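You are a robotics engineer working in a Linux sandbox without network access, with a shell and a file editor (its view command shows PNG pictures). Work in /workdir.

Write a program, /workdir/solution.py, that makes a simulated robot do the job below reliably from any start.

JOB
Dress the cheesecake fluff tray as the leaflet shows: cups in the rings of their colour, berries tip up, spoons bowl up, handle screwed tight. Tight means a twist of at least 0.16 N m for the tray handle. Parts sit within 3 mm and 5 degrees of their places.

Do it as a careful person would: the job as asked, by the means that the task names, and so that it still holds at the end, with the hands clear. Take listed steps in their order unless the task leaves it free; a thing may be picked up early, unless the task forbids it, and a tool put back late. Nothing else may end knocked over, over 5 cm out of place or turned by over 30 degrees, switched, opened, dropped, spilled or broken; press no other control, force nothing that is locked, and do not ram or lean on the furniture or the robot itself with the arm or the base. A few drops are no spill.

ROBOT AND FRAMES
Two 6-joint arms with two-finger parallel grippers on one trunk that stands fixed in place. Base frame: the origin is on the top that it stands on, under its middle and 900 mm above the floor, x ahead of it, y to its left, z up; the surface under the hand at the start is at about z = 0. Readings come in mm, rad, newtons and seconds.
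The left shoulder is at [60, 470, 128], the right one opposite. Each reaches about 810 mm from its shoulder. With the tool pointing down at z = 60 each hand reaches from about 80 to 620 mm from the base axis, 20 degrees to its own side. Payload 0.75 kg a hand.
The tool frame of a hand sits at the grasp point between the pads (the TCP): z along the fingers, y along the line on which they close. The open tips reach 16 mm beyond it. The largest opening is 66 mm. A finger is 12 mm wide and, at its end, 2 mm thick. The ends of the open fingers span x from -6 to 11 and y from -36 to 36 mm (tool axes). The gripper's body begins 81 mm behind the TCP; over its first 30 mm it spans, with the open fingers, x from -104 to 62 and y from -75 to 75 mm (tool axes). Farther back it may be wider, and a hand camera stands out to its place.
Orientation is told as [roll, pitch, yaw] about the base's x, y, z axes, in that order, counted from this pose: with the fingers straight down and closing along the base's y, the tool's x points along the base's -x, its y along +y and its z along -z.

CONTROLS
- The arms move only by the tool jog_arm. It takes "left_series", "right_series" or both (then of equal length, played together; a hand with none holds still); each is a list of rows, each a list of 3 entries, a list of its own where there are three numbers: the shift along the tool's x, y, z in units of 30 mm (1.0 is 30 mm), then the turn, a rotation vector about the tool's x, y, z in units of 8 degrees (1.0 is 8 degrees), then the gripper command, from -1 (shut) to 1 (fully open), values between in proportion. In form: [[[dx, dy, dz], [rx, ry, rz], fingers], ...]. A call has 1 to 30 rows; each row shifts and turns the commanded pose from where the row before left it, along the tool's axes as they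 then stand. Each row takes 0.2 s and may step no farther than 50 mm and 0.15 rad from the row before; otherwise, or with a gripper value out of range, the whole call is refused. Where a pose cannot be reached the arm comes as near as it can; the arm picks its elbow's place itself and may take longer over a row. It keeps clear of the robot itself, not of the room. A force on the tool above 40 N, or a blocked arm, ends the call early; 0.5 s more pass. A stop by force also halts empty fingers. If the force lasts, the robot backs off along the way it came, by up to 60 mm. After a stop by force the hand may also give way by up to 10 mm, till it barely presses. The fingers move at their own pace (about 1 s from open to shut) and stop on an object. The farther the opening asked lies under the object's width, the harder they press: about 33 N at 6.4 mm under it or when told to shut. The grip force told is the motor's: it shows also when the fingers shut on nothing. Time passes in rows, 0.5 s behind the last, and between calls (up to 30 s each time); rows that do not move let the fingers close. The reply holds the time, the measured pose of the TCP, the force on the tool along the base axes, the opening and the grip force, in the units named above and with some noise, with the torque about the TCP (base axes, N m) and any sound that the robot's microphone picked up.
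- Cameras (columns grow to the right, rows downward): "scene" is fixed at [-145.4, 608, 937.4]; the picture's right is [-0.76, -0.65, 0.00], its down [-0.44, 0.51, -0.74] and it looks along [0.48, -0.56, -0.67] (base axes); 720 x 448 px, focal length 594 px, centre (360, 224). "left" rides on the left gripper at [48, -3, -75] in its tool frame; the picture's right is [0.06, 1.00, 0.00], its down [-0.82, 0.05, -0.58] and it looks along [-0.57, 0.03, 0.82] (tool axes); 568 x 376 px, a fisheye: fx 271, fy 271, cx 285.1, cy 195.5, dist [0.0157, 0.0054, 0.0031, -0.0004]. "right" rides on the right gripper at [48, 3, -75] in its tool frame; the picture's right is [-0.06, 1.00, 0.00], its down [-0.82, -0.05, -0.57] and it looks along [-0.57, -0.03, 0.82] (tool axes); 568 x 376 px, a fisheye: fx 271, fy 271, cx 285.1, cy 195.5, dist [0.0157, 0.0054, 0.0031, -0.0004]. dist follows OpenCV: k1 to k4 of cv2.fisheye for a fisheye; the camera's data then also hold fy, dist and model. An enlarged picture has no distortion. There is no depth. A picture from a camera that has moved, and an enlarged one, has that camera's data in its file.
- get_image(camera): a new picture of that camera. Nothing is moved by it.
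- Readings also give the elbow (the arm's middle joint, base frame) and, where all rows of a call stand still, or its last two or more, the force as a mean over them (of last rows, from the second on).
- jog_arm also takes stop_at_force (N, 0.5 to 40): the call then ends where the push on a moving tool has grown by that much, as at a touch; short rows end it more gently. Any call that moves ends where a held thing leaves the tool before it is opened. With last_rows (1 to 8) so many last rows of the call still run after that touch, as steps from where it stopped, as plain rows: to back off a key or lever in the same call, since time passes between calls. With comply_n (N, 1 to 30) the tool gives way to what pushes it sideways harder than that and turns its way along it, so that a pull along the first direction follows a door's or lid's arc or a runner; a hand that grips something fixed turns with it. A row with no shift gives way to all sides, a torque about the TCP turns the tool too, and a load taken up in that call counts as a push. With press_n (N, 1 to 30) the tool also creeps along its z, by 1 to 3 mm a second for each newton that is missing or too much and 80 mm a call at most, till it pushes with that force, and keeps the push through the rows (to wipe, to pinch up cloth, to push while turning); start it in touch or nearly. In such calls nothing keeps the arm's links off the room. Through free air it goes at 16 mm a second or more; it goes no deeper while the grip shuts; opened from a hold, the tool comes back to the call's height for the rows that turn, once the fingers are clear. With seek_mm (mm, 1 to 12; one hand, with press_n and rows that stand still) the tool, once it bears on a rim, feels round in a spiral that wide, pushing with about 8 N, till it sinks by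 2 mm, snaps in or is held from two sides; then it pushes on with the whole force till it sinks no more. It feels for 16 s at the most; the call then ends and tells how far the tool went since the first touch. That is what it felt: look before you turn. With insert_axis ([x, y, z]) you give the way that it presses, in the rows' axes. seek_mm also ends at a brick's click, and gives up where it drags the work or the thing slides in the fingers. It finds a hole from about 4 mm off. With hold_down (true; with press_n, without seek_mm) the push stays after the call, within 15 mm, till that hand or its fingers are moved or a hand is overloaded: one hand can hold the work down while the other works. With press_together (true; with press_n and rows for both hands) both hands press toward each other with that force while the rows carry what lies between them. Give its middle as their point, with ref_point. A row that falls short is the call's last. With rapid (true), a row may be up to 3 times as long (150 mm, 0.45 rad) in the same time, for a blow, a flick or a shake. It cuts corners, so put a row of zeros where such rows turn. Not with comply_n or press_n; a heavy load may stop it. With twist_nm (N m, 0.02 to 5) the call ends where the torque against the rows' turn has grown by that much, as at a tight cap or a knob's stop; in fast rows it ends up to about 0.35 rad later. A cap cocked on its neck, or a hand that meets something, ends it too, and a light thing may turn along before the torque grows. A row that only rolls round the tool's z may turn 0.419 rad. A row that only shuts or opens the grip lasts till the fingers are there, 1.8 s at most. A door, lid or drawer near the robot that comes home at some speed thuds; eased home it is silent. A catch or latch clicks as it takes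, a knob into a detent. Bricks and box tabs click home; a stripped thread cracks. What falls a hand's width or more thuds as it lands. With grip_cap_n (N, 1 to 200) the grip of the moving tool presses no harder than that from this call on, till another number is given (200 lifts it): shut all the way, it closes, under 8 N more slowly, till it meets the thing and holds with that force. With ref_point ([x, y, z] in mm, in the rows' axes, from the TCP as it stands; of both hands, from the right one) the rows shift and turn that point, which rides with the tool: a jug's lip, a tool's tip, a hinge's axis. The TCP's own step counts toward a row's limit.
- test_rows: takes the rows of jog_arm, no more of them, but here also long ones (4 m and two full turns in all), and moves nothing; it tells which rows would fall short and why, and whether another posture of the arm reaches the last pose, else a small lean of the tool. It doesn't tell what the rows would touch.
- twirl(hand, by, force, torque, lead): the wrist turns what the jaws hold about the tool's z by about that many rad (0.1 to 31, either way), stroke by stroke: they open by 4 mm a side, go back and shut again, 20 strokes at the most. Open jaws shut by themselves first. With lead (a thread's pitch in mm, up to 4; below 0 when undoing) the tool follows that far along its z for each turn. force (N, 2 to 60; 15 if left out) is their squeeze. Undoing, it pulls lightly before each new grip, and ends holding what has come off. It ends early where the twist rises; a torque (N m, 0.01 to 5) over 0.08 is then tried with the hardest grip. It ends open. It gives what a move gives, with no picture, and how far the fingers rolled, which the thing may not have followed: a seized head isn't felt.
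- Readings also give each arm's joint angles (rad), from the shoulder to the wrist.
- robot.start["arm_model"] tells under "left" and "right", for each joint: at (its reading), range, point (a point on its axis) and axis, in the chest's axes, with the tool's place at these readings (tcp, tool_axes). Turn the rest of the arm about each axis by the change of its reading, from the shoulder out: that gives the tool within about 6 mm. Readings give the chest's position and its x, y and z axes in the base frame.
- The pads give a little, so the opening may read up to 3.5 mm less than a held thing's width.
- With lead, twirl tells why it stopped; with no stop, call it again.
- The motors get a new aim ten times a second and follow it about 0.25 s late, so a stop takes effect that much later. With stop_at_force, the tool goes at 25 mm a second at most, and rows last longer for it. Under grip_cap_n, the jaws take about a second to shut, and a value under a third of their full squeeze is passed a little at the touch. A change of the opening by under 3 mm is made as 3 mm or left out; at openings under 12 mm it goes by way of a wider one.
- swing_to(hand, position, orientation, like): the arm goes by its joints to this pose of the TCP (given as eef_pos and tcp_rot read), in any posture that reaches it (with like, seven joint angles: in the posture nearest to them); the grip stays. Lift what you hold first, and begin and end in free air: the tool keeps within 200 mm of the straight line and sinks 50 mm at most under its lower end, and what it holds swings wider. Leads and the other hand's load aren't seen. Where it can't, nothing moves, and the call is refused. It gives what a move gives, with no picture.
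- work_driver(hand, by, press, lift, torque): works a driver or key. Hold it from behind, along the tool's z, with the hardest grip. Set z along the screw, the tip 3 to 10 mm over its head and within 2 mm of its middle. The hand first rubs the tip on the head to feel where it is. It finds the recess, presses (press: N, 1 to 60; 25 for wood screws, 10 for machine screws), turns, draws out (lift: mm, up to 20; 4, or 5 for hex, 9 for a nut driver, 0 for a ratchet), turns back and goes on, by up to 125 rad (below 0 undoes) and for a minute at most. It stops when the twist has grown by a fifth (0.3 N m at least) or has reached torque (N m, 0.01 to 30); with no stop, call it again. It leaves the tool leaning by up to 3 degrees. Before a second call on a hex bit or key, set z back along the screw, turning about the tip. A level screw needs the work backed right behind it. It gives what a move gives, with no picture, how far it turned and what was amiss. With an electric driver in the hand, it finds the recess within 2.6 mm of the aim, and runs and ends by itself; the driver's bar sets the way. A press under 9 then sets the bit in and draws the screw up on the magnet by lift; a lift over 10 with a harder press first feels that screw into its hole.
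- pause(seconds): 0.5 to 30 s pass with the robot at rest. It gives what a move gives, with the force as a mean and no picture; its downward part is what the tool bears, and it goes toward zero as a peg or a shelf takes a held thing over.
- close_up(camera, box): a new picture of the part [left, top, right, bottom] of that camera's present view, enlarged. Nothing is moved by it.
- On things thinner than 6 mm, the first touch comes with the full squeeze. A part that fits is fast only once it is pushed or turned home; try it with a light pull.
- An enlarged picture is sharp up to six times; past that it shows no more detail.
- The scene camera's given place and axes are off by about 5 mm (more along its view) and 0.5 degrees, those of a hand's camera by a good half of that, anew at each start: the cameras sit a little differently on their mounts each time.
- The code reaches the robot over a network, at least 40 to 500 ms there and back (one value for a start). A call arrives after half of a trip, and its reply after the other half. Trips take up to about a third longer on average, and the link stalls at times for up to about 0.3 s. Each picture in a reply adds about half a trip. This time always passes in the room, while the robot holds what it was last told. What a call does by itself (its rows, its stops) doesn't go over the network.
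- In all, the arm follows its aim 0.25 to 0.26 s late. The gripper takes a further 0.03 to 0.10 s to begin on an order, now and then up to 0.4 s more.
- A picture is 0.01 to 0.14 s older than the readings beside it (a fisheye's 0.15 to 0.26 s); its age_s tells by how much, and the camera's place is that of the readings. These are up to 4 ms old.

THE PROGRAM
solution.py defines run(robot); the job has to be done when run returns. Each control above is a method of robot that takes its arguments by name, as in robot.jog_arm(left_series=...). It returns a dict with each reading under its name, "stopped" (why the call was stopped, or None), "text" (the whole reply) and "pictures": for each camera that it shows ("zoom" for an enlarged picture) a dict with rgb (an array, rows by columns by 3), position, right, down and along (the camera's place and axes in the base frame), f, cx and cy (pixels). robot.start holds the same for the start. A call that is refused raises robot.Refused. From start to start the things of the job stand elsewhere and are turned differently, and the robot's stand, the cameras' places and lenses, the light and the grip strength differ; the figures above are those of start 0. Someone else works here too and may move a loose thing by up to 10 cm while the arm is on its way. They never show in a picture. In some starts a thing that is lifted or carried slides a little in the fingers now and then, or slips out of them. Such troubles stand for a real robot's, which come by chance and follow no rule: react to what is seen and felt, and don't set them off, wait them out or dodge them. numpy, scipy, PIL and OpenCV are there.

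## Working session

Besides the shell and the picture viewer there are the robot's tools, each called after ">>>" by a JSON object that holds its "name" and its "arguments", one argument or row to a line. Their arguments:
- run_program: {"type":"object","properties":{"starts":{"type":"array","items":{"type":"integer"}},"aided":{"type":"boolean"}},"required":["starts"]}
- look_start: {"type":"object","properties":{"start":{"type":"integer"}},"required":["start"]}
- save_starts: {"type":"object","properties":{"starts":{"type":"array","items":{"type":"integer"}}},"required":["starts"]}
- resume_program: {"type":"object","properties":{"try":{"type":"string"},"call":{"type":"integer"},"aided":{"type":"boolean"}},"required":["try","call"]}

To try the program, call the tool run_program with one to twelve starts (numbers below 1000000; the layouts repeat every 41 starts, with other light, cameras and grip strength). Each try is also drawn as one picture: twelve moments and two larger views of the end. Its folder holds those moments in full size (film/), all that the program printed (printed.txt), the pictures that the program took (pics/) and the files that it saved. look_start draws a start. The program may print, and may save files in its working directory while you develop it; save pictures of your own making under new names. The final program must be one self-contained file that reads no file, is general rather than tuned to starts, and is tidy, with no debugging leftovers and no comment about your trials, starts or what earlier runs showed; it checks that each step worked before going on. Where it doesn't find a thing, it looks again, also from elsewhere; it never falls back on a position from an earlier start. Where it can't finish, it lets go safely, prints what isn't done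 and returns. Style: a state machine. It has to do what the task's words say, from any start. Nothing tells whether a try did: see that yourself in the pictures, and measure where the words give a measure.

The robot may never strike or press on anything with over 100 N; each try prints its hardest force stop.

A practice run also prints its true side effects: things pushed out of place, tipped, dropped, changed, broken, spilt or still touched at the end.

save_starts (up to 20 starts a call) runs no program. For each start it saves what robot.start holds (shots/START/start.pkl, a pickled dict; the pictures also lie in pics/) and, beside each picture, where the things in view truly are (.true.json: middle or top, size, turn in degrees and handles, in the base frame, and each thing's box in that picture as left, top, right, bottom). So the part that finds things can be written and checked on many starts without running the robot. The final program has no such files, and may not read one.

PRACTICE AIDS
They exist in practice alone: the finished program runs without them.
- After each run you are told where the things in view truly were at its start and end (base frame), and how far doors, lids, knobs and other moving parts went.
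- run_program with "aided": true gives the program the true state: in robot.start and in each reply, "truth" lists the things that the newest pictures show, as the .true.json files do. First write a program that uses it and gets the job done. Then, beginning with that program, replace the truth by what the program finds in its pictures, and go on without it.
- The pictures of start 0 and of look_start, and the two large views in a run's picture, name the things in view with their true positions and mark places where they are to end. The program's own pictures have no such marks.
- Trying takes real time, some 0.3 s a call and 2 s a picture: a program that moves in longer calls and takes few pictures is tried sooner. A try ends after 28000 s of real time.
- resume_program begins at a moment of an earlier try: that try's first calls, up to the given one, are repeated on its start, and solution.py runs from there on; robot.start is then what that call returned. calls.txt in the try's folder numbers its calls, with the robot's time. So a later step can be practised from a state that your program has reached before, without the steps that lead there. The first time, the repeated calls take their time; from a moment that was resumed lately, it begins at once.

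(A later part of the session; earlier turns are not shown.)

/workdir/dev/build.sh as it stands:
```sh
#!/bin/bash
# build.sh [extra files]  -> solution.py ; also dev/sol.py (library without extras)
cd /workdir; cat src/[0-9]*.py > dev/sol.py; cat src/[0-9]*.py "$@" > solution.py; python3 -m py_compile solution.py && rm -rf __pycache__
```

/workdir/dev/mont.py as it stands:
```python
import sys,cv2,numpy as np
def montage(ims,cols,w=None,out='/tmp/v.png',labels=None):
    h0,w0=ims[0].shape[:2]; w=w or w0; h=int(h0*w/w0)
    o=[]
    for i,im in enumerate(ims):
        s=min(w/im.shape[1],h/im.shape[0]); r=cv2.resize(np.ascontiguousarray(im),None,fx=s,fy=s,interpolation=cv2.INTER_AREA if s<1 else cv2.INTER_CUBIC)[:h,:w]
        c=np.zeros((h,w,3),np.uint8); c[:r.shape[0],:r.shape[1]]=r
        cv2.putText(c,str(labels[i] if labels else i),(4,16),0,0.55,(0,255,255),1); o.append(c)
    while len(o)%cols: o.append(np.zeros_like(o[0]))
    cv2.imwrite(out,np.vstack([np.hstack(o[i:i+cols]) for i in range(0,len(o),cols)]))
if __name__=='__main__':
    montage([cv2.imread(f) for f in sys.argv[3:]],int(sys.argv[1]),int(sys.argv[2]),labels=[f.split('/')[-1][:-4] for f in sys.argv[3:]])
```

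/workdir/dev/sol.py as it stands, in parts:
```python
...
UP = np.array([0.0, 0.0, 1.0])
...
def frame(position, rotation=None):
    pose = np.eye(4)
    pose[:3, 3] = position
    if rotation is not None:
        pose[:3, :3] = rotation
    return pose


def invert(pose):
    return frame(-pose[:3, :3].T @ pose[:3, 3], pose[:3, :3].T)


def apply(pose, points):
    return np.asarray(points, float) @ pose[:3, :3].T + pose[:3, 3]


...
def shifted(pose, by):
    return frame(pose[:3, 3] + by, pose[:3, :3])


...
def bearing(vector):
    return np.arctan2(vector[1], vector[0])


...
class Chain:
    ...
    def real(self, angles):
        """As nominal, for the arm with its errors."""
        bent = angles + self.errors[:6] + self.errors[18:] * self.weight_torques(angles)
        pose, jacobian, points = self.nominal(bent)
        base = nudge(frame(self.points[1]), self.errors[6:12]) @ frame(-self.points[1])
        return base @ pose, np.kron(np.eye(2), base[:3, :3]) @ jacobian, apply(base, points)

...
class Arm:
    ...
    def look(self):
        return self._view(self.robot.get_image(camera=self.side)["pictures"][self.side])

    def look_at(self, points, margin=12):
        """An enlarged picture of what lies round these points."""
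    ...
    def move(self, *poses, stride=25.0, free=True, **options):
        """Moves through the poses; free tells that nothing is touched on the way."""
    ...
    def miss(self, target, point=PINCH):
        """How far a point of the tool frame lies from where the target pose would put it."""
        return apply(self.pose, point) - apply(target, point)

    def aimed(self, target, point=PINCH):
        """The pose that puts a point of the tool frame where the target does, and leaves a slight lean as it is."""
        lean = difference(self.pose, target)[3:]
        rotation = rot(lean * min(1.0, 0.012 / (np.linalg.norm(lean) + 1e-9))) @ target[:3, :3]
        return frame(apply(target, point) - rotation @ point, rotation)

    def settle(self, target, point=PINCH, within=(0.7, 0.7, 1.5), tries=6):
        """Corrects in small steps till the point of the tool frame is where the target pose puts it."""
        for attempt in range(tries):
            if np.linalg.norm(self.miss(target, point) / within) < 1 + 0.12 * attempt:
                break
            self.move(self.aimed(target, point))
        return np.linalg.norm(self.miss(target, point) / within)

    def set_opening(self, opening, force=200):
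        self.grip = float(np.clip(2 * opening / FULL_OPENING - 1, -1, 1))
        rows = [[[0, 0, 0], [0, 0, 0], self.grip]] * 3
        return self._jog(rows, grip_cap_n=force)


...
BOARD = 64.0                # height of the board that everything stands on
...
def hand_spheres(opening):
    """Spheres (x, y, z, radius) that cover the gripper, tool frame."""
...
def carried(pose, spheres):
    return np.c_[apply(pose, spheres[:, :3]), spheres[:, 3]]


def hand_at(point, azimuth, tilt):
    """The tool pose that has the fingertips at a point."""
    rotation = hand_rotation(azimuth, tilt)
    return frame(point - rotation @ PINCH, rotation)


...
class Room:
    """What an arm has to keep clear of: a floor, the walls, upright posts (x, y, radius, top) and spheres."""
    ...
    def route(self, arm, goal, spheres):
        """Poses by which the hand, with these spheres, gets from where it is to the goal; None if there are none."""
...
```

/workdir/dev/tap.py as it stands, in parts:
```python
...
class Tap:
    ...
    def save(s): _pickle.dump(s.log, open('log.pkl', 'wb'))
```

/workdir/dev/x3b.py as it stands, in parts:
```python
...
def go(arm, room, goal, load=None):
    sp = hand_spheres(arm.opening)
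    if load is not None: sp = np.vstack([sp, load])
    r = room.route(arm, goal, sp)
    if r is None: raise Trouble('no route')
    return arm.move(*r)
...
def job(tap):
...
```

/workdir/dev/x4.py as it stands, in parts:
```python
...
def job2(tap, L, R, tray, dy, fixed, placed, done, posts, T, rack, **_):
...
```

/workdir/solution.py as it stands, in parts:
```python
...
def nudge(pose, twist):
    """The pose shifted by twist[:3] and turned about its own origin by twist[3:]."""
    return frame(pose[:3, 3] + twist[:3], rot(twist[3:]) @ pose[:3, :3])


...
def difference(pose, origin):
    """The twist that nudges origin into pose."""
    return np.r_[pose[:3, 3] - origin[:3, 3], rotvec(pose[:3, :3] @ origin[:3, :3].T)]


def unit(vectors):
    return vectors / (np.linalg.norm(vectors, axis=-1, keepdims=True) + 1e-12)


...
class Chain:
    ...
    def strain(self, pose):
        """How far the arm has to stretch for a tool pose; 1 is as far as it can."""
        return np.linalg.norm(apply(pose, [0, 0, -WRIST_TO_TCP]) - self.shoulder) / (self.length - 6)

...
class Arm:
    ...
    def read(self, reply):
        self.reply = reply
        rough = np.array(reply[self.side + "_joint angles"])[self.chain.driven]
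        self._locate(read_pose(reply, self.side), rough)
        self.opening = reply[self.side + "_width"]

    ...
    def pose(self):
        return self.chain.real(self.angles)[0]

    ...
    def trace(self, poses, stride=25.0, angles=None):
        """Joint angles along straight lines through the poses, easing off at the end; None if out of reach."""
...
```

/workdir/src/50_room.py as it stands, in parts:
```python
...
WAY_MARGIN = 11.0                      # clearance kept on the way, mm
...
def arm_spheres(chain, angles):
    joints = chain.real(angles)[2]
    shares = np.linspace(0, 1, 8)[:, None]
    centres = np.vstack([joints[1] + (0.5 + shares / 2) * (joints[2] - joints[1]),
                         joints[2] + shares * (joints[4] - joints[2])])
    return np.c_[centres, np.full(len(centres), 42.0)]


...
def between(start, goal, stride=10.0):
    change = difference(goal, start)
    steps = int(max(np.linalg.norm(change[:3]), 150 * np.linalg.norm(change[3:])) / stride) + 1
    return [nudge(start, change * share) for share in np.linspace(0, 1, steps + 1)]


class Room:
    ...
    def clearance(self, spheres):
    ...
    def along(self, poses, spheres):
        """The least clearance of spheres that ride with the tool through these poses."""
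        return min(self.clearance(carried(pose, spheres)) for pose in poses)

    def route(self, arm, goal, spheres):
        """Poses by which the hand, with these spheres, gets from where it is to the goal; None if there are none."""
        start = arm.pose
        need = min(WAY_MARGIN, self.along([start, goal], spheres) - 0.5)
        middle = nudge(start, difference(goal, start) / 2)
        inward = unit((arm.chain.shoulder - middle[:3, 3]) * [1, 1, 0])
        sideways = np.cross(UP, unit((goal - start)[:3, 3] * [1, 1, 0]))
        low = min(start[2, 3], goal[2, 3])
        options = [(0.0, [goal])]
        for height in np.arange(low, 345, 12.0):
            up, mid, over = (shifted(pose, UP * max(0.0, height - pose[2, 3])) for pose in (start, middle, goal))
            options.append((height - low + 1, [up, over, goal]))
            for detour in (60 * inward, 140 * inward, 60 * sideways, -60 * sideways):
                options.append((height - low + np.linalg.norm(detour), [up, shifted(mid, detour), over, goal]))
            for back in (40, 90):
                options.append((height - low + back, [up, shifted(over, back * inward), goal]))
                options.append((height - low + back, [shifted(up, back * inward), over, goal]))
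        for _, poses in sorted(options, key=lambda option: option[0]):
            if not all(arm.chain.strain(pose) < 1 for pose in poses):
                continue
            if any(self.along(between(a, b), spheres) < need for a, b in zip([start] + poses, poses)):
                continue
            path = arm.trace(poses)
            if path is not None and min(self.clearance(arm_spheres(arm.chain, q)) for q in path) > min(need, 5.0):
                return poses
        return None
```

>>> {"name": "resume_program", "arguments": {
  "try": "011_start0",
  "call": 266,
  "aided": true
}}

```text
start 0: the program ran to its end; ended at 544 s after 132 calls; force stops 0; side effects: none; picture: runs/012_start0/film.png
truly, at the start (base frame, mm): round serving tray middle [325.0, -10.0, 87.0], turned -90.0 degrees; vanilla fluff cup middle [430.0, 310.0, 98.0], turned -90.0 degrees; strawberry fluff cup middle [335.0, 205.0, 98.0], turned -90.0 degrees; cocoa fluff cup middle [240.0, 310.0, 98.0], turned -90.0 degrees; vanilla fluff cup middle [240.0, 205.0, 98.0], turned -90.0 degrees; strawberry fluff cup middle [335.0, 310.0, 98.0], turned -90.0 degrees; cocoa fluff cup middle [430.0, 205.0, 98.0], turned -90.0 degrees; tasting spoon middle [435.0, -194.0, 116.0], turned -90.0 degrees; tasting spoon middle [435.0, -228.0, 116.0], turned -90.0 degrees; tasting spoon middle [435.0, -262.0, 116.0], turned -90.0 degrees; tasting spoon middle [435.0, -296.0, 116.0], turned -90.0 degrees; tasting spoon middle [435.0, -330.0, 116.0], turned -90.0 degrees; tasting spoon middle [435.0, -364.0, 116.0], turned -90.0 degrees; garnish berry middle [345.0, -211.0, 81.0], turned -90.0 degrees; garnish berry middle [345.0, -272.0, 81.0], turned -20.0 degrees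; garnish berry middle [345.0, -334.0, 81.0], turned 50.0 degrees
truly, at the end (base frame, mm): round serving tray middle [325.0, -10.0, 87.0], turned -90.0 degrees; vanilla fluff cup middle [324.0, 70.0, 107.0], turned -122.0 degrees; strawberry fluff cup middle [394.0, -50.0, 107.0], turned -103.0 degrees; cocoa fluff cup middle [394.0, 29.0, 107.0], turned -102.0 degrees; vanilla fluff cup middle [326.0, -90.0, 107.0], turned -98.0 degrees; strawberry fluff cup middle [255.0, 30.0, 107.0], turned -125.0 degrees; cocoa fluff cup middle [256.0, -50.0, 107.0], turned -123.0 degrees; tasting spoon middle [270.0, -101.0, 134.0], turned -87.0 degrees; tasting spoon middle [379.0, -99.0, 134.0], turned -88.0 degrees; tasting spoon middle [221.0, -11.0, 134.0], turned -86.0 degrees; tasting spoon middle [429.0, -8.0, 134.0], turned -88.0 degrees; tasting spoon middle [270.0, 80.0, 134.0], turned -88.0 degrees; tasting spoon middle [377.0, 80.0, 134.0], turned -88.0 degrees; garnish berry middle [325.0, 73.0, 150.0], turned -12.0 degrees; garnish berry middle [395.0, 32.0, 150.0], turned 1.0 degrees; garnish berry middle [254.0, -48.0, 150.0], turned 75.0 degrees
arni', [346.0, -273.0, 81.0], -20.0, 0)
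 lifted [ 343.31 -270.54  111.08] ('garni', [345.0, -271.0, 112.0], -20.0, 0) 25.9 5.3
 over [-0.39  0.13 -0.74]
 settled 0.8385288757720334 2
 low [393.49  29.92 153.31] ('garni', [395.0, 30.0, 154.0], 1.0, 1)
 down [0.06 1.79 4.14] [-0.6, 1.7, 7.7]
('garni', [395.0, 32.0, 150.0], 1.0, 1)
327  open ('garni', [395.0, 32.0, 150.0], 1.0, 0) [394.28  30.   128.  ]
 left ('garni', [395.0, 32.0, 150.0], 1.0, 0)
  posture -21.39997297562316 42.60002702437684 (10.501437152413427, np.float64(0.5244875034658741))
  posture 68.13111509366325 52.13111509366326 (11.120912683194362, np.float64(0.8025715312850936))
berry None
 settled 0.44481080950560686 0 [ 0.07  0.27 -0.29]
335  width 25.0 4.3 [ 0.05 -0.25 -0.78]
None
 lifted [ 282.64 -272.25  110.55] None 25.0 5.4
 over [-0.84  0.39  0.05]
 settled 0.2678463953422933 0
 low [393.17 -50.05 152.92] ('straw', [393.0, -50.0, 107.0], -103.0, 0)
 down [0.9  1.47 4.91] [1.7, 2.1, 8.9]
('straw', [394.0, -49.0, 107.0], -103.0, 1)
347  open ('straw', [394.0, -50.0, 107.0], -103.0, 0) [394.28 -50.   128.  ]
 left ('straw', [394.0, -50.0, 107.0], -103.0, 0)
  posture 82.12086979461225 26.120869794612243 (10.501437152413427, np.float64(0.5203059384914729))
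  posture 105.88353960908437 65.88353960908437 (10.815605080045387, np.float64(0.7477972057959881))
berry ('garni', [345.0, -334.0, 81.0], 50.0, 0)
 settled 0.09508351945906708 2 [-0.05  0.   -0.08]
357  width 26.6 2.4 [ 0.78 -0.47  0.13]
('garni', [345.0, -334.0, 81.0], 50.0, 0)
 lifted [ 344.09 -333.55  111.05] ('garni', [344.0, -333.0, 110.0], 50.0, 0) 26.6 1.7
 over [-1.39 -0.91  0.08]
 settled 0.17916315910902372 1
 low [254.37 -49.83 152.53] ('garni', [254.0, -49.0, 151.0], 74.0, 0)
 down [0.01 1.25 3.91] [0.6, -0.3, 7.4]
('garni', [254.0, -48.0, 149.0], 75.0, 0)
370  open ('garni', [254.0, -48.0, 150.0], 75.0, 0) [255.72 -50.   128.  ]
 left ('garni', [254.0, -48.0, 150.0], 75.0, 0)
  posture 112.2748863235884 32.27488632358841 (7.375739280037014, np.float64(0.5266978341758528))
  posture 15.89687663053289 55.89687663053289 (8.891511751159182, np.float64(0.7461198298533436))
berry None
 settled 0.09710188617839863 2 [-0.02 -0.02  0.14]
380  width 26.9 4.1 [ 0.02 -0.59 -0.06]
None
 lifted [ 282.22 -333.52  112.07] None 26.9 4.0
 over [-1.25  1.11 -0.28]
 settled 0.4070998229842723 0
 low [325.01 -89.91 153.43] None
 down [1.44 0.6  3.58] [0.5, 2.2, 7.6]
None
392  open None [325. -90. 128.]
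 left None
BERRIES DONE 395
None
HOVER 398
```

```bash
cd /workdir; tail -3 runs/012_start0/calls.txt; head -2 runs/012_start0/calls.txt; cut -c1-200 runs/012_start0/printed.txt | head -34; ls runs/012_start0/pics/*.png | sed 's/.*\///' | tr '\n' ' '
```

```text
396 543.6 s jog_arm
397 543.6 s get_image
398 543.8 s close_up
1 2.0 s jog_arm
2 4.7 s jog_arm
  posture 11.098473739070958 43.09847373907096 (10.22638864348277, np.float64(0.5477265726245777))
  posture 88.52281499100629 64.52281499100629 (9.222137191874587, np.float64(0.909341968852103))
berry ('garni', [345.0, -211.0, 81.0], -90.0, 0)
 settled 0.5865452298806183 0 [-0.34 -0.13  0.4 ]
272  width 27.5 4.0 [-0.81 -0.36 -0.72]
('garni', [346.0, -212.0, 81.0], -90.0, 0)
 lifted [ 344.42 -210.57  111.74] ('garni', [346.0, -211.0, 112.0], -90.0, 0) 27.8 4.0
 over [-1.08 -0.05 -1.11]
 settled 0.9617300800885646 0
 low [323.17  70.35 153.24] ('garni', [324.0, 72.0, 153.0], -12.0, 0)
 down [0.07 1.72 4.75] [-1.6, -2.6, 4.7]
('garni', [325.0, 73.0, 150.0], -12.0, 1)
284  open ('garni', [325.0, 73.0, 150.0], -12.0, 0) [325.  70. 128.]
 left ('garni', [325.0, 73.0, 150.0], -12.0, 0)
  posture 82.37072445778884 50.37072445778883 (9.047921476833054, np.float64(0.4912798458776029))
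  posture 53.39198000341392 69.39198000341392 (9.731109577544782, np.float64(0.8056187148546865))
berry None
 settled 0.9589216371311027 1 [-0.59  0.31 -0.07]
293  width 25.0 3.9 [-0.82 -0.56 -1.69]
None
 lifted [ 283.43 -210.9   110.72] None 25.0 4.6
 over [0.12 0.17 0.92]
 settled 0.6271610595568765 0
 low [254.79  29.99 153.53] ('straw', [255.0, 30.0, 107.0], -126.0, 0)
 down [0.52 0.46 3.75] [0.5, 1.8, 8.4]
('straw', [255.0, 30.0, 107.0], -125.0, 0)
305  open ('straw', [255.0, 30.0, 107.0], -125.0, 0) [255.72  30.   128.  ]
 left ('straw', [255.0, 30.0, 107.0], -125.0, 0)
  posture 11.524623338015186 35.52462333801519 (10.501437152413427, np.float64(0.4790668367863203))
  posture 32.848170217403336 56.84817021740334 (8.400029891998951, np.float64(0.9079319006443227))
berry ('garni', [345.0, -272.0, 81.0], -20.0, 0)
 settled 0.8377757515168149 0 [ 0.42 -0.38 -0.37]
313  width 25.9 5.7 [ 0.23 -0.48 -2.09]
('garni', [346.0, -273.0, 81.0], -20.0, 0)
302_right.png 306_right.png 307_zoom.png 310_right.png 312_right.png 314_right.png 315_zoom.png 317_right.png 319_right.png 322_right.png 325_right.png 327_right.png 328_zoom.png 332_right.png 334_right.png 337_right.png 338_zoom.png 340_right.png 342_right.png 344_right.png 347_right.png 349_right.png 350_zoom.png 353_right.png 355_right.png 358_right.png 359_zoom.png 363_right.png 365_right.png 367_right.png 370_right.png 372_right.png 373_zoom.png 376_right.png 378_right.png 381_right.png 382_zoom.png 384_right.png 386_right.png 388_right.png 391_right.png 393_right.png 394_zoom.png 399_right.png 401_right.png 404_right.png 405_zoom.png 408_right.png 410_right.png 412_right.png 415_right.png 417_right.png 418_zoom.png 423_right.png 425_right.png 428_right.png 429_zoom.png 431_right.png 433_right.png 435_right.png 438_right.png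 440_right.png 441_zoom.png 
```

```bash
cd /workdir; python3 dev/mont.py 4 480 runs/012_start0/pics/{302,306,307,310,312,314,315,317,322,325,440,441}_*.png
```

```text
(no output)
```

View /tmp/v.png

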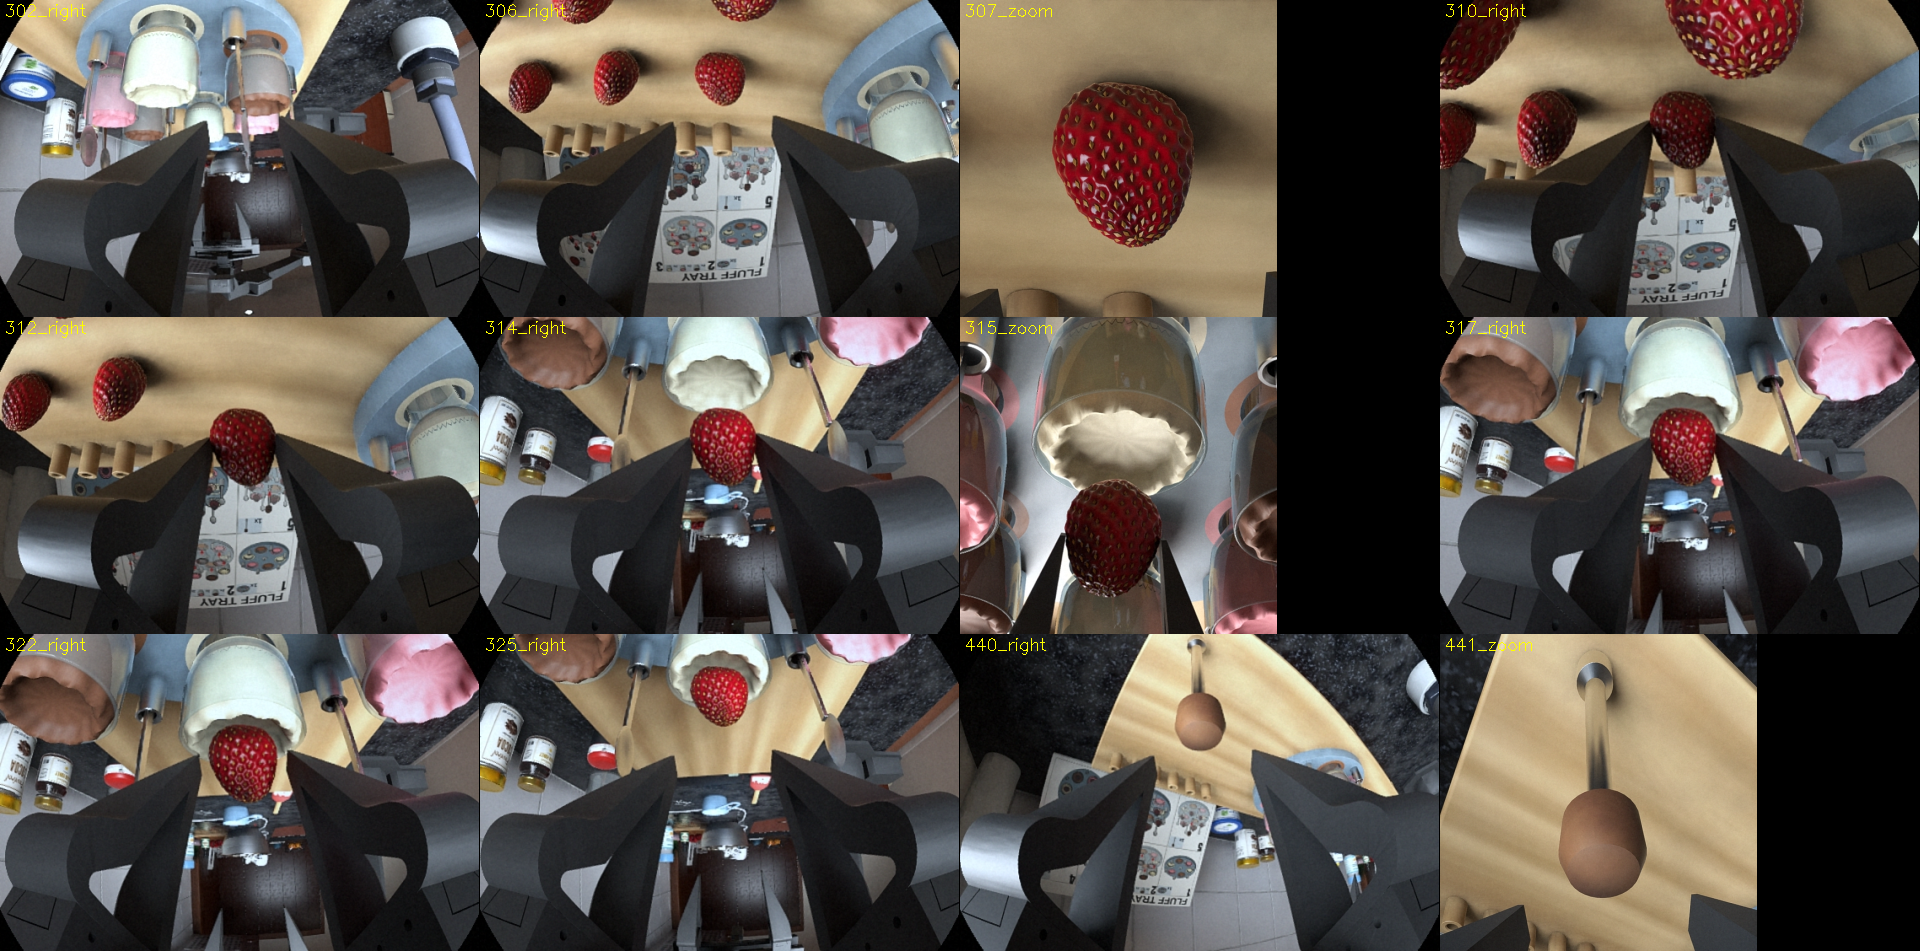

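```bash
cd /workdir; cat > dev/x5.py <<'E'
def job3(tap, L, R, tray, dy, fixed, h, tilt, az, grasp, **_):
    F = lambda: (R.reply['right_contact_force'], R.reply['right_wrist_torque'])
    R.move(shifted(grasp, UP*25), grasp, stride=10); print(' settled', R.settle(grasp, within=(.5,.5,1)), R.miss(grasp))
    held = invert(R.pose) @ frame(h); pt = held[:3, 3]
    R.set_opening(0, force=20); print(tap.n, ' width', R.opening, R.reply['right_grip_force'], R.miss(grasp)); R.look()
    R.move(R.aimed(shifted(grasp, UP*30)), stride=10); R.look(); R.look_at([h + UP*30, h + UP*170], 20)
    load = carried(held, np.array([[0, 0, z, 9] for z in range(8, 110, 10)]))
    top = tray[:3, 3] + UP*16
    az2 = bearing(top - R.chain.shoulder)
    put = hand_at(top + UP*124, az2, tilt); put = shifted(put, top - apply(put, pt))
    go(R, Room(BOARD, fixed), shifted(put, UP*25), load); print(' over', R.miss(shifted(put, UP*25), pt))
    go(L, Room(BOARD, fixed), hand_at([325, 130 + dy, 250], -1.57, 0.0))
    R.move(R.aimed(shifted(put, UP*6), pt), stride=12); print(' settled', R.settle(shifted(put, UP*6), pt, (0.5, 0.5, 2.5)), R.miss(put, pt))
    R.look(); R.look_at([top - UP*15, top + UP*30]); L.look_at([top - UP*15, top + UP*30]); print('ABOVE', tap.n)
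    for dz in (0, -4, -8, -12):
        R.move(R.aimed(shifted(put, UP*dz), pt), stride=3, free=False); print(dz, R.miss(put, pt), F()); L.look_at([top - UP*15, top + UP*30])
    print('DOWN', tap.n)
    return locals()
E
cat > dev/r5.py <<'E'
def run(robot):
    global print
    tap = Tap(robot, '/workdir/runs/012_start0/log.pkl', 398); real = print
    try:
        print = lambda *a, **k: None
        v = job2(**job(tap)); print = real
        job3(**v)
    except BaseException: real(_tb.format_exc())
    tap.save()
E
bash dev/build.sh dev/tap.py dev/x3b.py dev/x4.py dev/x5.py dev/r5.py
```

```text
(no output)
```

>>> {"name": "resume_program", "arguments": {
  "try": "012_start0",
  "call": 398,
  "aided": true
}}

```text
start 0: the program ran to its end; ended at 589 s after 27 calls; force stops 0; side effects: dessert handle is still touched; picture: runs/013_start0/film.png
truly, at the start (base frame, mm): round serving tray middle [325.0, -10.0, 87.0], turned -90.0 degrees; vanilla fluff cup middle [430.0, 310.0, 98.0], turned -90.0 degrees; strawberry fluff cup middle [335.0, 205.0, 98.0], turned -90.0 degrees; cocoa fluff cup middle [240.0, 310.0, 98.0], turned -90.0 degrees; vanilla fluff cup middle [240.0, 205.0, 98.0], turned -90.0 degrees; strawberry fluff cup middle [335.0, 310.0, 98.0], turned -90.0 degrees; cocoa fluff cup middle [430.0, 205.0, 98.0], turned -90.0 degrees; tasting spoon middle [435.0, -194.0, 116.0], turned -90.0 degrees; tasting spoon middle [435.0, -228.0, 116.0], turned -90.0 degrees; tasting spoon middle [435.0, -262.0, 116.0], turned -90.0 degrees; tasting spoon middle [435.0, -296.0, 116.0], turned -90.0 degrees; tasting spoon middle [435.0, -330.0, 116.0], turned -90.0 degrees; tasting spoon middle [435.0, -364.0, 116.0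], turned -90.0 degrees; garnish berry middle [345.0, -211.0, 81.0], turned -90.0 degrees; garnish berry middle [345.0, -272.0, 81.0], turned -20.0 degrees; garnish berry middle [345.0, -334.0, 81.0], turned 50.0 degrees
truly, at the end (base frame, mm): round serving tray middle [325.0, -10.0, 87.0], turned -90.0 degrees; vanilla fluff cup middle [324.0, 70.0, 107.0], turned -122.0 degrees; strawberry fluff cup middle [394.0, -50.0, 107.0], turned -103.0 degrees; cocoa fluff cup middle [394.0, 29.0, 107.0], turned -102.0 degrees; vanilla fluff cup middle [326.0, -90.0, 107.0], turned -99.0 degrees; strawberry fluff cup middle [255.0, 30.0, 107.0], turned -125.0 degrees; cocoa fluff cup middle [256.0, -50.0, 107.0], turned -123.0 degrees; tasting spoon middle [270.0, -101.0, 134.0], turned -87.0 degrees; tasting spoon middle [379.0, -99.0, 134.0], turned -88.0 degrees; tasting spoon middle [221.0, -11.0, 134.0], turned -86.0 degrees; tasting spoon middle [429.0, -8.0, 134.0], turned -88.0 degrees; tasting spoon middle [270.0, 80.0, 134.0], turned -88.0 degrees; tasting spoon middle [377.0, 80.0, 134.0], turned -88.0 degrees; garnish berry middle [325.0, 73.0, 150.0], turned -12.0 degrees; garnish berry middle [395.0, 32.0, 150.0], turned 1.0 degrees; garnish berry middle [254.0, -48.0, 150.0], turned 75.0 degrees
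 settled 0.7442361437069837 [ 0.15 -0.32  0.23]
401  width 28.8 19.6 [0.34 0.35 0.01]
 over [-1.33  1.07 -3.02]
 settled 5.427661883661018 [ 2.09 -1.19 12.28]
ABOVE 417
0 [ 4.39  3.17 10.5 ] ([5.7, 3.9, 18.8], [0.98, 0.16, -0.06])
-4 [3.7  4.24 9.31] ([5.1, 2.7, 19.8], [1.07, 0.26, -0.14])
-8 [2.96 6.2  7.45] ([6.5, 3.8, 21.0], [1.07, 0.28, -0.12])
-12 [3.1  5.37 5.64] ([6.3, 3.7, 24.5], [1.22, 0.29, -0.15])
DOWN 425
```

```bash
cd /workdir; ls runs/013_start0/pics/*.png | sed 's/.*\///' | tr '\n' ' '; python3 dev/mont.py 4 480 runs/013_start0/pics/4*.png; python3 - <<'E'
import pickle
L=pickle.load(open('/workdir/runs/013_start0/log.pkl','rb'))
for i,e in enumerate(L):
    if i>398 and e['name']=='jog_arm':
        r=e['reply']; print(i,list(e['args']),r['right_eef_pos'],r['right_tcp_rot'],r['right_contact_force'],r['right_wrist_torque'],r['right_width'])
E
```

```text
443_zoom.png 447_right.png 450_right.png 451_zoom.png 461_right.png 462_zoom.png 463_zoom.png 465_zoom.png 467_zoom.png 469_zoom.png 471_zoom.png 399 ['right_series'] [214.9, -354.2, 207.4] [0.002, -0.464, 0.632] [4.0, 3.9, 4.5] [-0.16, 0.15, -0.02] 41.9
400 ['right_series'] [215.3, -353.9, 207.2] [0.004, -0.466, 0.632] [-0.6, -2.1, 2.8] [-0.09, 0.17, -0.01] 41.9
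401 ['right_series', 'grip_cap_n'] [215.4, -353.2, 207.0] [0.003, -0.47, 0.63] [-0.8, -1.3, 5.1] [-0.14, 0.19, 0.01] 28.8
403 ['right_series'] [214.8, -354.4, 236.0] [0.003, -0.47, 0.63] [-2.4, -0.6, -5.2] [0.09, -0.16, -0.02] 28.8
406 ['right_series'] [319.6, -6.5, 261.9] [0.012, -0.459, 1.039] [-3.9, -10.0, -6.9] [0.15, -0.13, -0.02] 28.8
407 ['left_series'] [321.4, -6.6, 263.6] [0.018, -0.462, 1.026] [-2.4, -9.4, -1.0] [0.89, -0.07, -0.02] 28.8
408 ['right_series'] [320.4, -8.6, 259.7] [0.014, -0.489, 1.034] [4.3, 7.4, 8.2] [0.16, 0.05, 0.03] 28.8
409 ['right_series'] [321.8, -7.8, 254.7] [0.018, -0.503, 1.026] [4.3, 3.6, 14.2] [0.69, 0.1, -0.07] 28.8
410 ['right_series'] [321.5, -9.5, 253.6] [0.016, -0.496, 1.025] [2.8, 0.5, 11.9] [1.08, -0.08, -0.03] 28.8
411 ['right_series'] [321.3, -9.9, 253.4] [0.016, -0.492, 1.024] [2.4, 0.1, 12.4] [1.09, 0.01, -0.05] 28.8
412 ['right_series'] [321.3, -10.0, 253.2] [0.016, -0.492, 1.023] [5.4, 2.6, 15.2] [1.0, 0.09, 0.04] 28.8
413 ['right_series'] [320.5, -11.4, 252.1] [0.016, -0.483, 1.021] [-0.5, -7.5, 8.1] [1.26, 0.01, -0.07] 28.8
414 ['right_series'] [321.3, -11.4, 252.3] [0.012, -0.482, 1.021] [-3.4, -12.9, 3.1] [1.47, -0.04, -0.05] 28.8
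418 ['right_series'] [322.4, -9.4, 250.5] [0.014, -0.501, 1.018] [5.7, 3.9, 18.8] [0.98, 0.16, -0.06] 28.8
420 ['right_series'] [321.8, -9.2, 249.3] [0.019, -0.506, 1.011] [5.1, 2.7, 19.8] [1.07, 0.26, -0.14] 28.8
422 ['right_series'] [321.2, -8.8, 247.4] [0.027, -0.515, 1.005] [6.5, 3.8, 21.0] [1.07, 0.28, -0.12] 28.8
424 ['right_series'] [321.0, -9.4, 245.6] [0.024, -0.515, 1.005] [6.3, 3.7, 24.5] [1.22, 0.29, -0.15] 28.8
```

View /tmp/v.png

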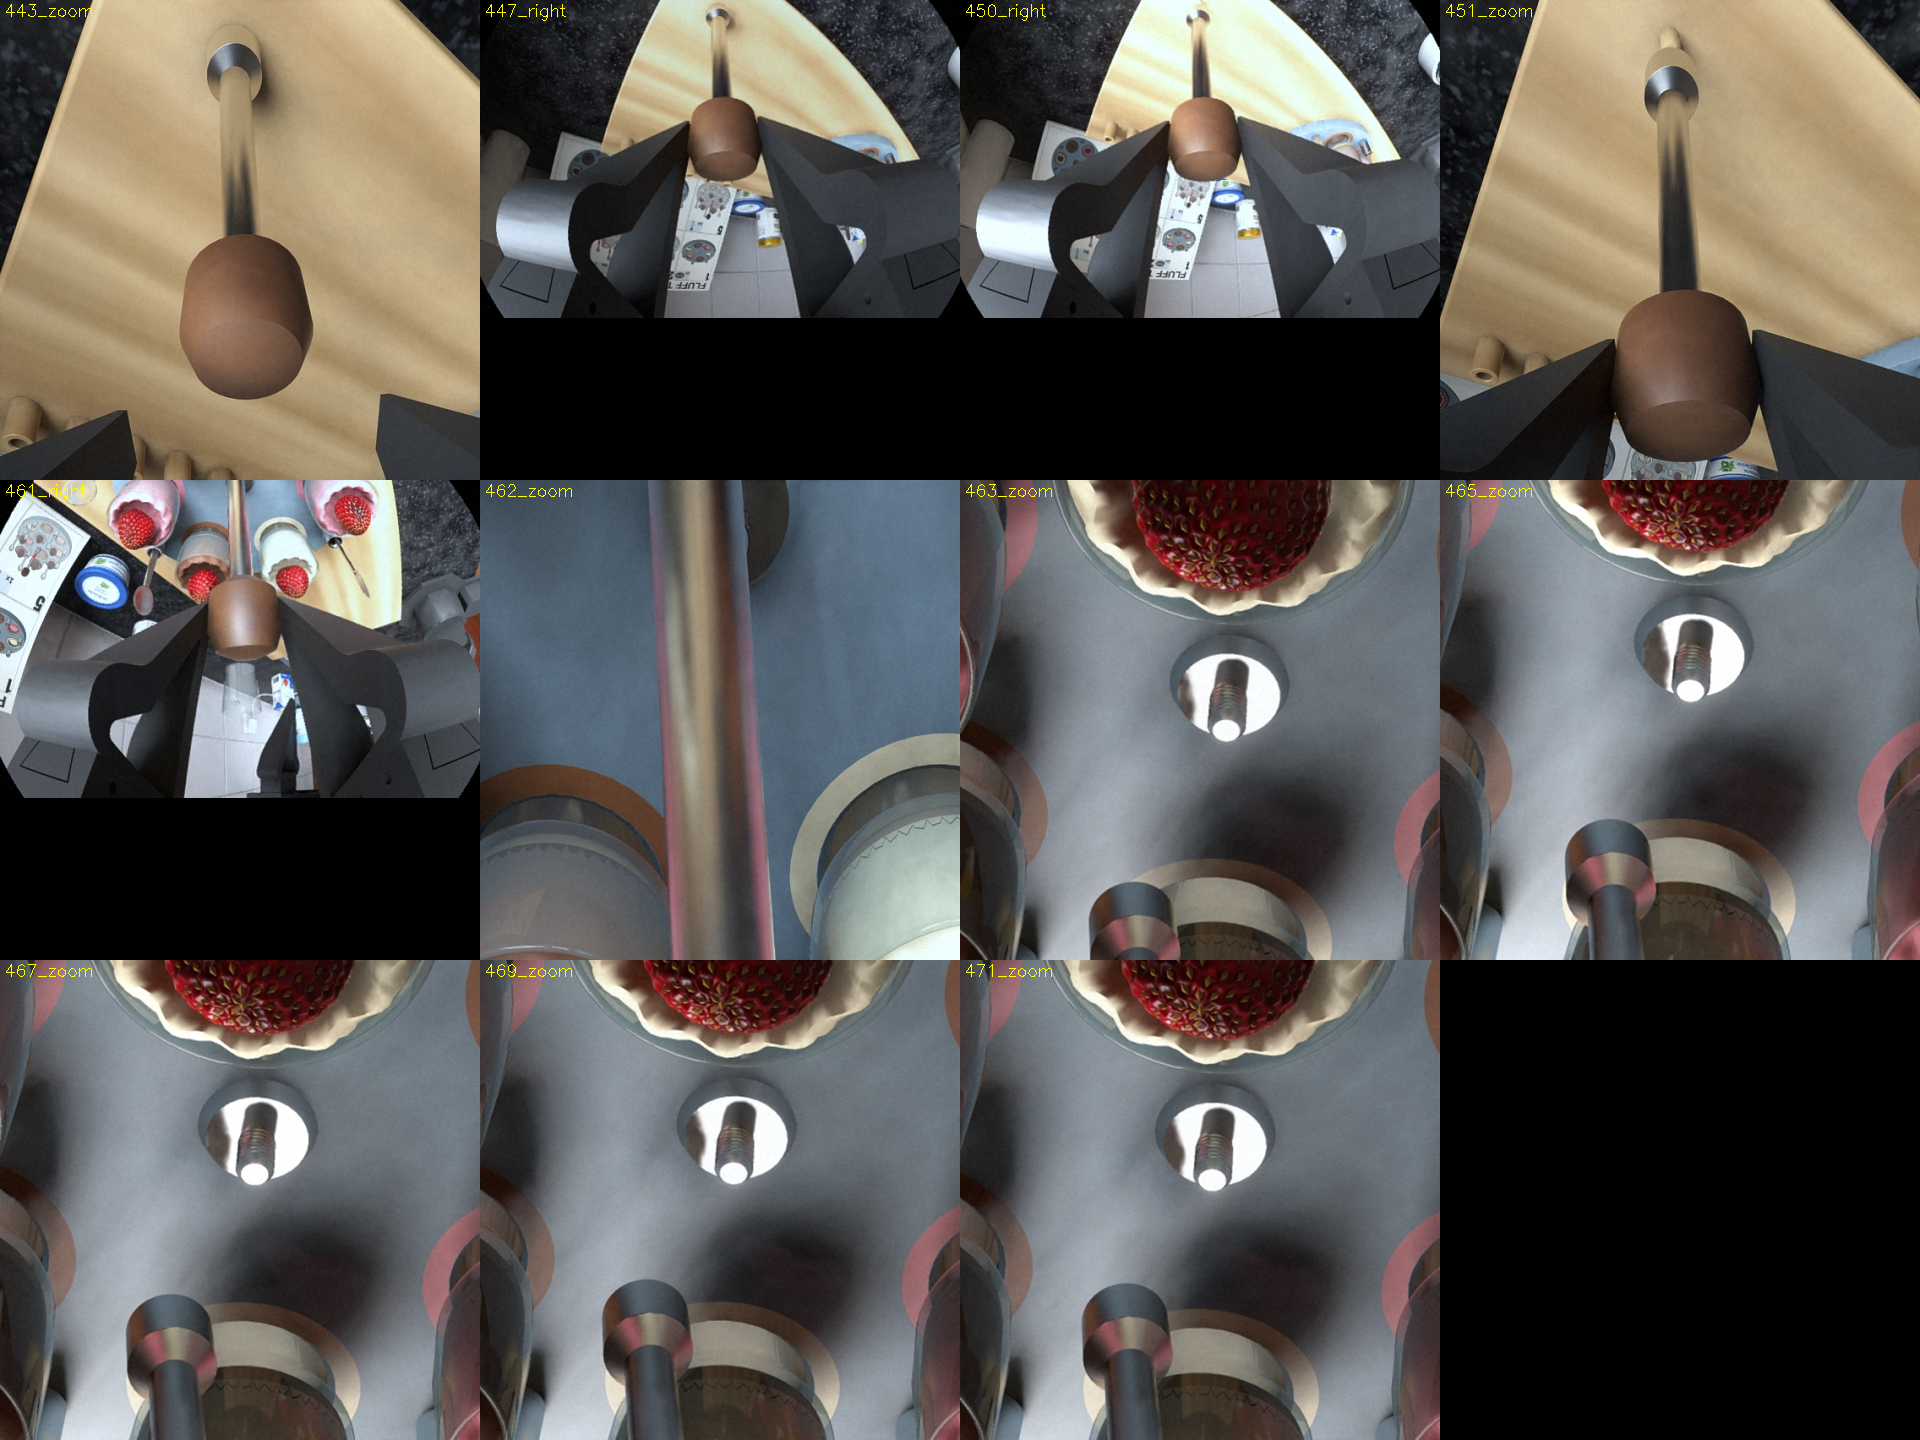

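```bash
cd /workdir; cat > dev/x6.py <<'E'
def job3(tap, L, R, tray, dy, fixed, h, tilt, az, grasp, **_):
    F = lambda: (R.reply['right_contact_force'], R.reply['right_wrist_torque'])
    R.move(shifted(grasp, UP*25), grasp, stride=10); print(' settled', R.settle(grasp, within=(.5,.5,1)), R.miss(grasp))
    held = invert(R.pose) @ frame(h); pt = held[:3, 3]
    R.set_opening(0, force=20); print(tap.n, ' width', R.opening, R.reply['right_grip_force'], R.miss(grasp)); R.look()
    R.move(R.aimed(shifted(grasp, UP*30)), stride=10); R.look(); R.look_at([h + UP*30, h + UP*170], 20)
    load = carried(held, np.array([[0, 0, z, 9] for z in range(8, 110, 10)]))
    top = tray[:3, 3] + UP*16
    az2 = bearing(top - R.chain.shoulder)
    put = hand_at(top + UP*124, az2, tilt); put = shifted(put, top - apply(put, pt))
    r = Room(BOARD, fixed).route(R, shifted(put, UP*25), np.vstack([load, hand_spheres(29)]))
    for p in r: print('route', apply(p, pt))
    go(R, Room(BOARD, fixed), shifted(put, UP*25), load); print(' over', R.miss(shifted(put, UP*25), pt))
    R.look(); L.look(); L.look_at([top - UP*15, top + UP*160]); tap.close_up(camera='scene', box=[300,150,480,330])
    return locals()
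E
sed -i 's#012_start0/log.pkl., 398#013_start0/log.pkl'"'"', 406#' dev/r5.py; grep Tap dev/r5.py
bash dev/build.sh dev/tap.py dev/x3b.py dev/x4.py dev/x6.py dev/r5.py
```

```text
    tap = Tap(robot, '/workdir/runs/013_start0/log.pkl', 406); real = print
```

>>> {"name": "resume_program", "arguments": {
  "try": "013_start0",
  "call": 406,
  "aided": true
}}

```text
start 0: the program ran to its end; ended at 583 s after 4 calls; force stops 0; side effects: dessert handle is still touched; picture: runs/014_start0/film.png
truly, at the start (base frame, mm): round serving tray middle [325.0, -10.0, 87.0], turned -90.0 degrees; vanilla fluff cup middle [430.0, 310.0, 98.0], turned -90.0 degrees; strawberry fluff cup middle [335.0, 205.0, 98.0], turned -90.0 degrees; cocoa fluff cup middle [240.0, 310.0, 98.0], turned -90.0 degrees; vanilla fluff cup middle [240.0, 205.0, 98.0], turned -90.0 degrees; strawberry fluff cup middle [335.0, 310.0, 98.0], turned -90.0 degrees; cocoa fluff cup middle [430.0, 205.0, 98.0], turned -90.0 degrees; tasting spoon middle [435.0, -194.0, 116.0], turned -90.0 degrees; tasting spoon middle [435.0, -228.0, 116.0], turned -90.0 degrees; tasting spoon middle [435.0, -262.0, 116.0], turned -90.0 degrees; tasting spoon middle [435.0, -296.0, 116.0], turned -90.0 degrees; tasting spoon middle [435.0, -330.0, 116.0], turned -90.0 degrees; tasting spoon middle [435.0, -364.0, 116.0], turned -90.0 degrees; garnish berry middle [345.0, -211.0, 81.0], turned -90.0 degrees; garnish berry middle [345.0, -272.0, 81.0], turned -20.0 degrees; garnish berry middle [345.0, -334.0, 81.0], turned 50.0 degrees
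truly, at the end (base frame, mm): round serving tray middle [325.0, -10.0, 87.0], turned -90.0 degrees; vanilla fluff cup middle [324.0, 70.0, 107.0], turned -122.0 degrees; strawberry fluff cup middle [394.0, -50.0, 107.0], turned -103.0 degrees; cocoa fluff cup middle [394.0, 29.0, 107.0], turned -102.0 degrees; vanilla fluff cup middle [326.0, -90.0, 107.0], turned -99.0 degrees; strawberry fluff cup middle [255.0, 30.0, 107.0], turned -125.0 degrees; cocoa fluff cup middle [256.0, -50.0, 107.0], turned -123.0 degrees; tasting spoon middle [270.0, -101.0, 134.0], turned -87.0 degrees; tasting spoon middle [379.0, -99.0, 134.0], turned -88.0 degrees; tasting spoon middle [221.0, -11.0, 134.0], turned -86.0 degrees; tasting spoon middle [429.0, -8.0, 134.0], turned -88.0 degrees; tasting spoon middle [270.0, 80.0, 134.0], turned -88.0 degrees; tasting spoon middle [377.0, 80.0, 134.0], turned -88.0 degrees; garnish berry middle [325.0, 73.0, 150.0], turned -12.0 degrees; garnish berry middle [395.0, 32.0, 150.0], turned 1.0 degrees; garnish berry middle [254.0, -48.0, 150.0], turned 75.0 degrees
 settled 0.7442361437069837 [ 0.15 -0.32  0.23]
401  width 28.8 19.6 [0.34 0.35 0.01]
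route [325. -10. 123.]
 over [-1.33  1.07 -3.02]
```

```bash
cd /workdir; python3 - <<'E'
p='/workdir/src/50_room.py'; s=open(p).read()
a=s.index('    def route(')
s=s[:a]+'''    def route(self, arm, goal, spheres):
        """Poses by which the hand, with these spheres, gets from where it is to the goal; None if there are none."""
        start = arm.pose
        ends = [(pose[:3, 3], self.along([pose], spheres) - 1.0) for pose in (start, goal)]

        def clear(pose):
            need = min([WAY_MARGIN] + [gap + 0.15 * np.linalg.norm(pose[:3, 3] - end) for end, gap in ends])
            return self.along([pose], spheres) >= need

        middle = nudge(start, difference(goal, start) / 2)
        inward = unit((arm.chain.shoulder - middle[:3, 3]) * [1, 1, 0])
        sideways = np.cross(UP, unit((goal - start)[:3, 3] * [1, 1, 0]))
        low = min(start[2, 3], goal[2, 3])
        options = [(0.0, [goal])]
        for height in np.arange(low, 380, 12.0):
            up, mid, over = (shifted(pose, UP * max(0.0, height - pose[2, 3])) for pose in (start, middle, goal))
            options.append((height - low + 1, [up, over, goal]))
            for detour in (60 * inward, 140 * inward, 60 * sideways, -60 * sideways):
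                options.append((height - low + 2 * np.linalg.norm(detour), [up, shifted(mid, detour), over, goal]))
            for back in (25, 50, 90):
                options.append((height - low + 2 * back, [up, shifted(over, back * inward), goal]))
                options.append((height - low + 2 * back, [shifted(up, back * inward), over, goal]))
        for _, poses in sorted(options, key=lambda option: option[0]):
            if any(arm.chain.strain(pose) > 1 for pose in poses):
                continue
            if not all(clear(pose) for a, b in zip([start] + poses, poses) for pose in between(a, b)):
                continue
            path = arm.trace(poses)
            if path is not None and min(self.clearance(arm_spheres(arm.chain, angles)) for angles in path) > 0:
                return poses
        return None
'''
open(p,'w').write(s)
E
cat > dev/x6.py <<'E'
def body(a): return np.vstack([carried(a.pose, hand_spheres(a.opening)), arm_spheres(a.chain, a.angles)])
def job3(tap, L, R, tray, dy, fixed, h, tilt, az, grasp, **_):
    F = lambda: (R.reply['right_contact_force'], R.reply['right_wrist_torque'])
    R.move(shifted(grasp, UP*25), grasp, stride=10); print(' settled', R.settle(grasp, within=(.5,.5,1)), R.miss(grasp))
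    held = invert(R.pose) @ frame(h); pt = held[:3, 3]
    R.set_opening(0, force=20); print(tap.n, ' width', R.opening, R.reply['right_grip_force'], R.miss(grasp)); R.look()
    R.move(R.aimed(shifted(grasp, UP*30)), stride=10); R.look(); R.look_at([h + UP*30, h + UP*170], 20)
    fixed = [f for f in fixed if f[3] != 208]
    load = carried(held, np.array([[0, 0, z, 9] for z in range(8, 110, 10)]))
    top = tray[:3, 3] + UP*16
    az2 = bearing(top - R.chain.shoulder)
    put = hand_at(top + UP*124, az2, tilt); put = shifted(put, top - apply(put, pt))
    go(L, Room(BOARD, fixed), hand_at([385, 140 + dy, 215], -2.0, 0.15))
    room = Room(BOARD, fixed, body(L))
    print('gap', room.along([shifted(put, UP*25)], hand_spheres(29)))
    for p in room.route(R, shifted(put, UP*25), np.vstack([load, hand_spheres(29)])): print('route', apply(p, pt))
    go(R, room, shifted(put, UP*25), load); print(' over', R.miss(shifted(put, UP*25), pt))
    R.move(R.aimed(shifted(put, UP*6), pt), stride=12); print(' settled', R.settle(shifted(put, UP*6), pt, (0.5, 0.5, 2.5)), R.miss(put, pt))
    R.look(); R.look_at([top - UP*15, top + UP*30]); L.look_at([top - UP*15, top + UP*30]); print('ABOVE', tap.n)
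    for dz in (0, -4, -8, -12):
        R.move(R.aimed(shifted(put, UP*dz), pt), stride=3, free=False); print(dz, R.miss(put, pt), F()); L.look_at([top - UP*15, top + UP*30])
    print('DOWN', tap.n)
    return locals()
E
sed -i 's#013_start0/log.pkl., 406#013_start0/log.pkl'"'"', 405#' dev/r5.py; grep Tap dev/r5.py
bash dev/build.sh dev/tap.py dev/x3b.py dev/x4.py dev/x6.py dev/r5.py; python3 - <<'E'
import solution as S
try: S.run(None)
except Exception as e: print(repr(e))
E
rm -f log.pkl
```

```text
    tap = Tap(robot, '/workdir/runs/013_start0/log.pkl', 405); real = print
 settled 0.7442361437069837 [ 0.15 -0.32  0.23]
401  width 28.8 19.6 [0.34 0.35 0.01]
Traceback (most recent call last):
  File "/workdir/solution.py", line 934, in run
    job3(**v)
    ~~~~^^^^^
  File "/workdir/solution.py", line 917, in job3
    go(L, Room(BOARD, fixed), hand_at([385, 140 + dy, 215], -2.0, 0.15))
    ~~^^^^^^^^^^^^^^^^^^^^^^^^^^^^^^^^^^^^^^^^^^^^^^^^^^^^^^^^^^^^^^^^^^
  File "/workdir/solution.py", line 782, in go
    return arm.move(*r)
           ~~~~~~~~^^^^
  File "/workdir/solution.py", line 497, in move
    stopped = self.follow(path, **options)
  File "/workdir/solution.py", line 479, in follow
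    stopped = self._jog(rows[first:first + 30], **options)
  File "/workdir/solution.py", line 463, in _jog
    self.read(self.robot.jog_arm(**{self.side + "_series": rows}, **options))
              ~~~~~~~~~~~~~~~~~~^^^^^^^^^^^^^^^^^^^^^^^^^^^^^^^^^^^^^^^^^^^^
  File "/workdir/solution.py", line 758, in call
    r = dict(getattr(s.robot, name)(**k))
             ~~~~~~~^^^^^^^^^^^^^^^
AttributeError: 'NoneType' object has no attribute 'jog_arm'
```

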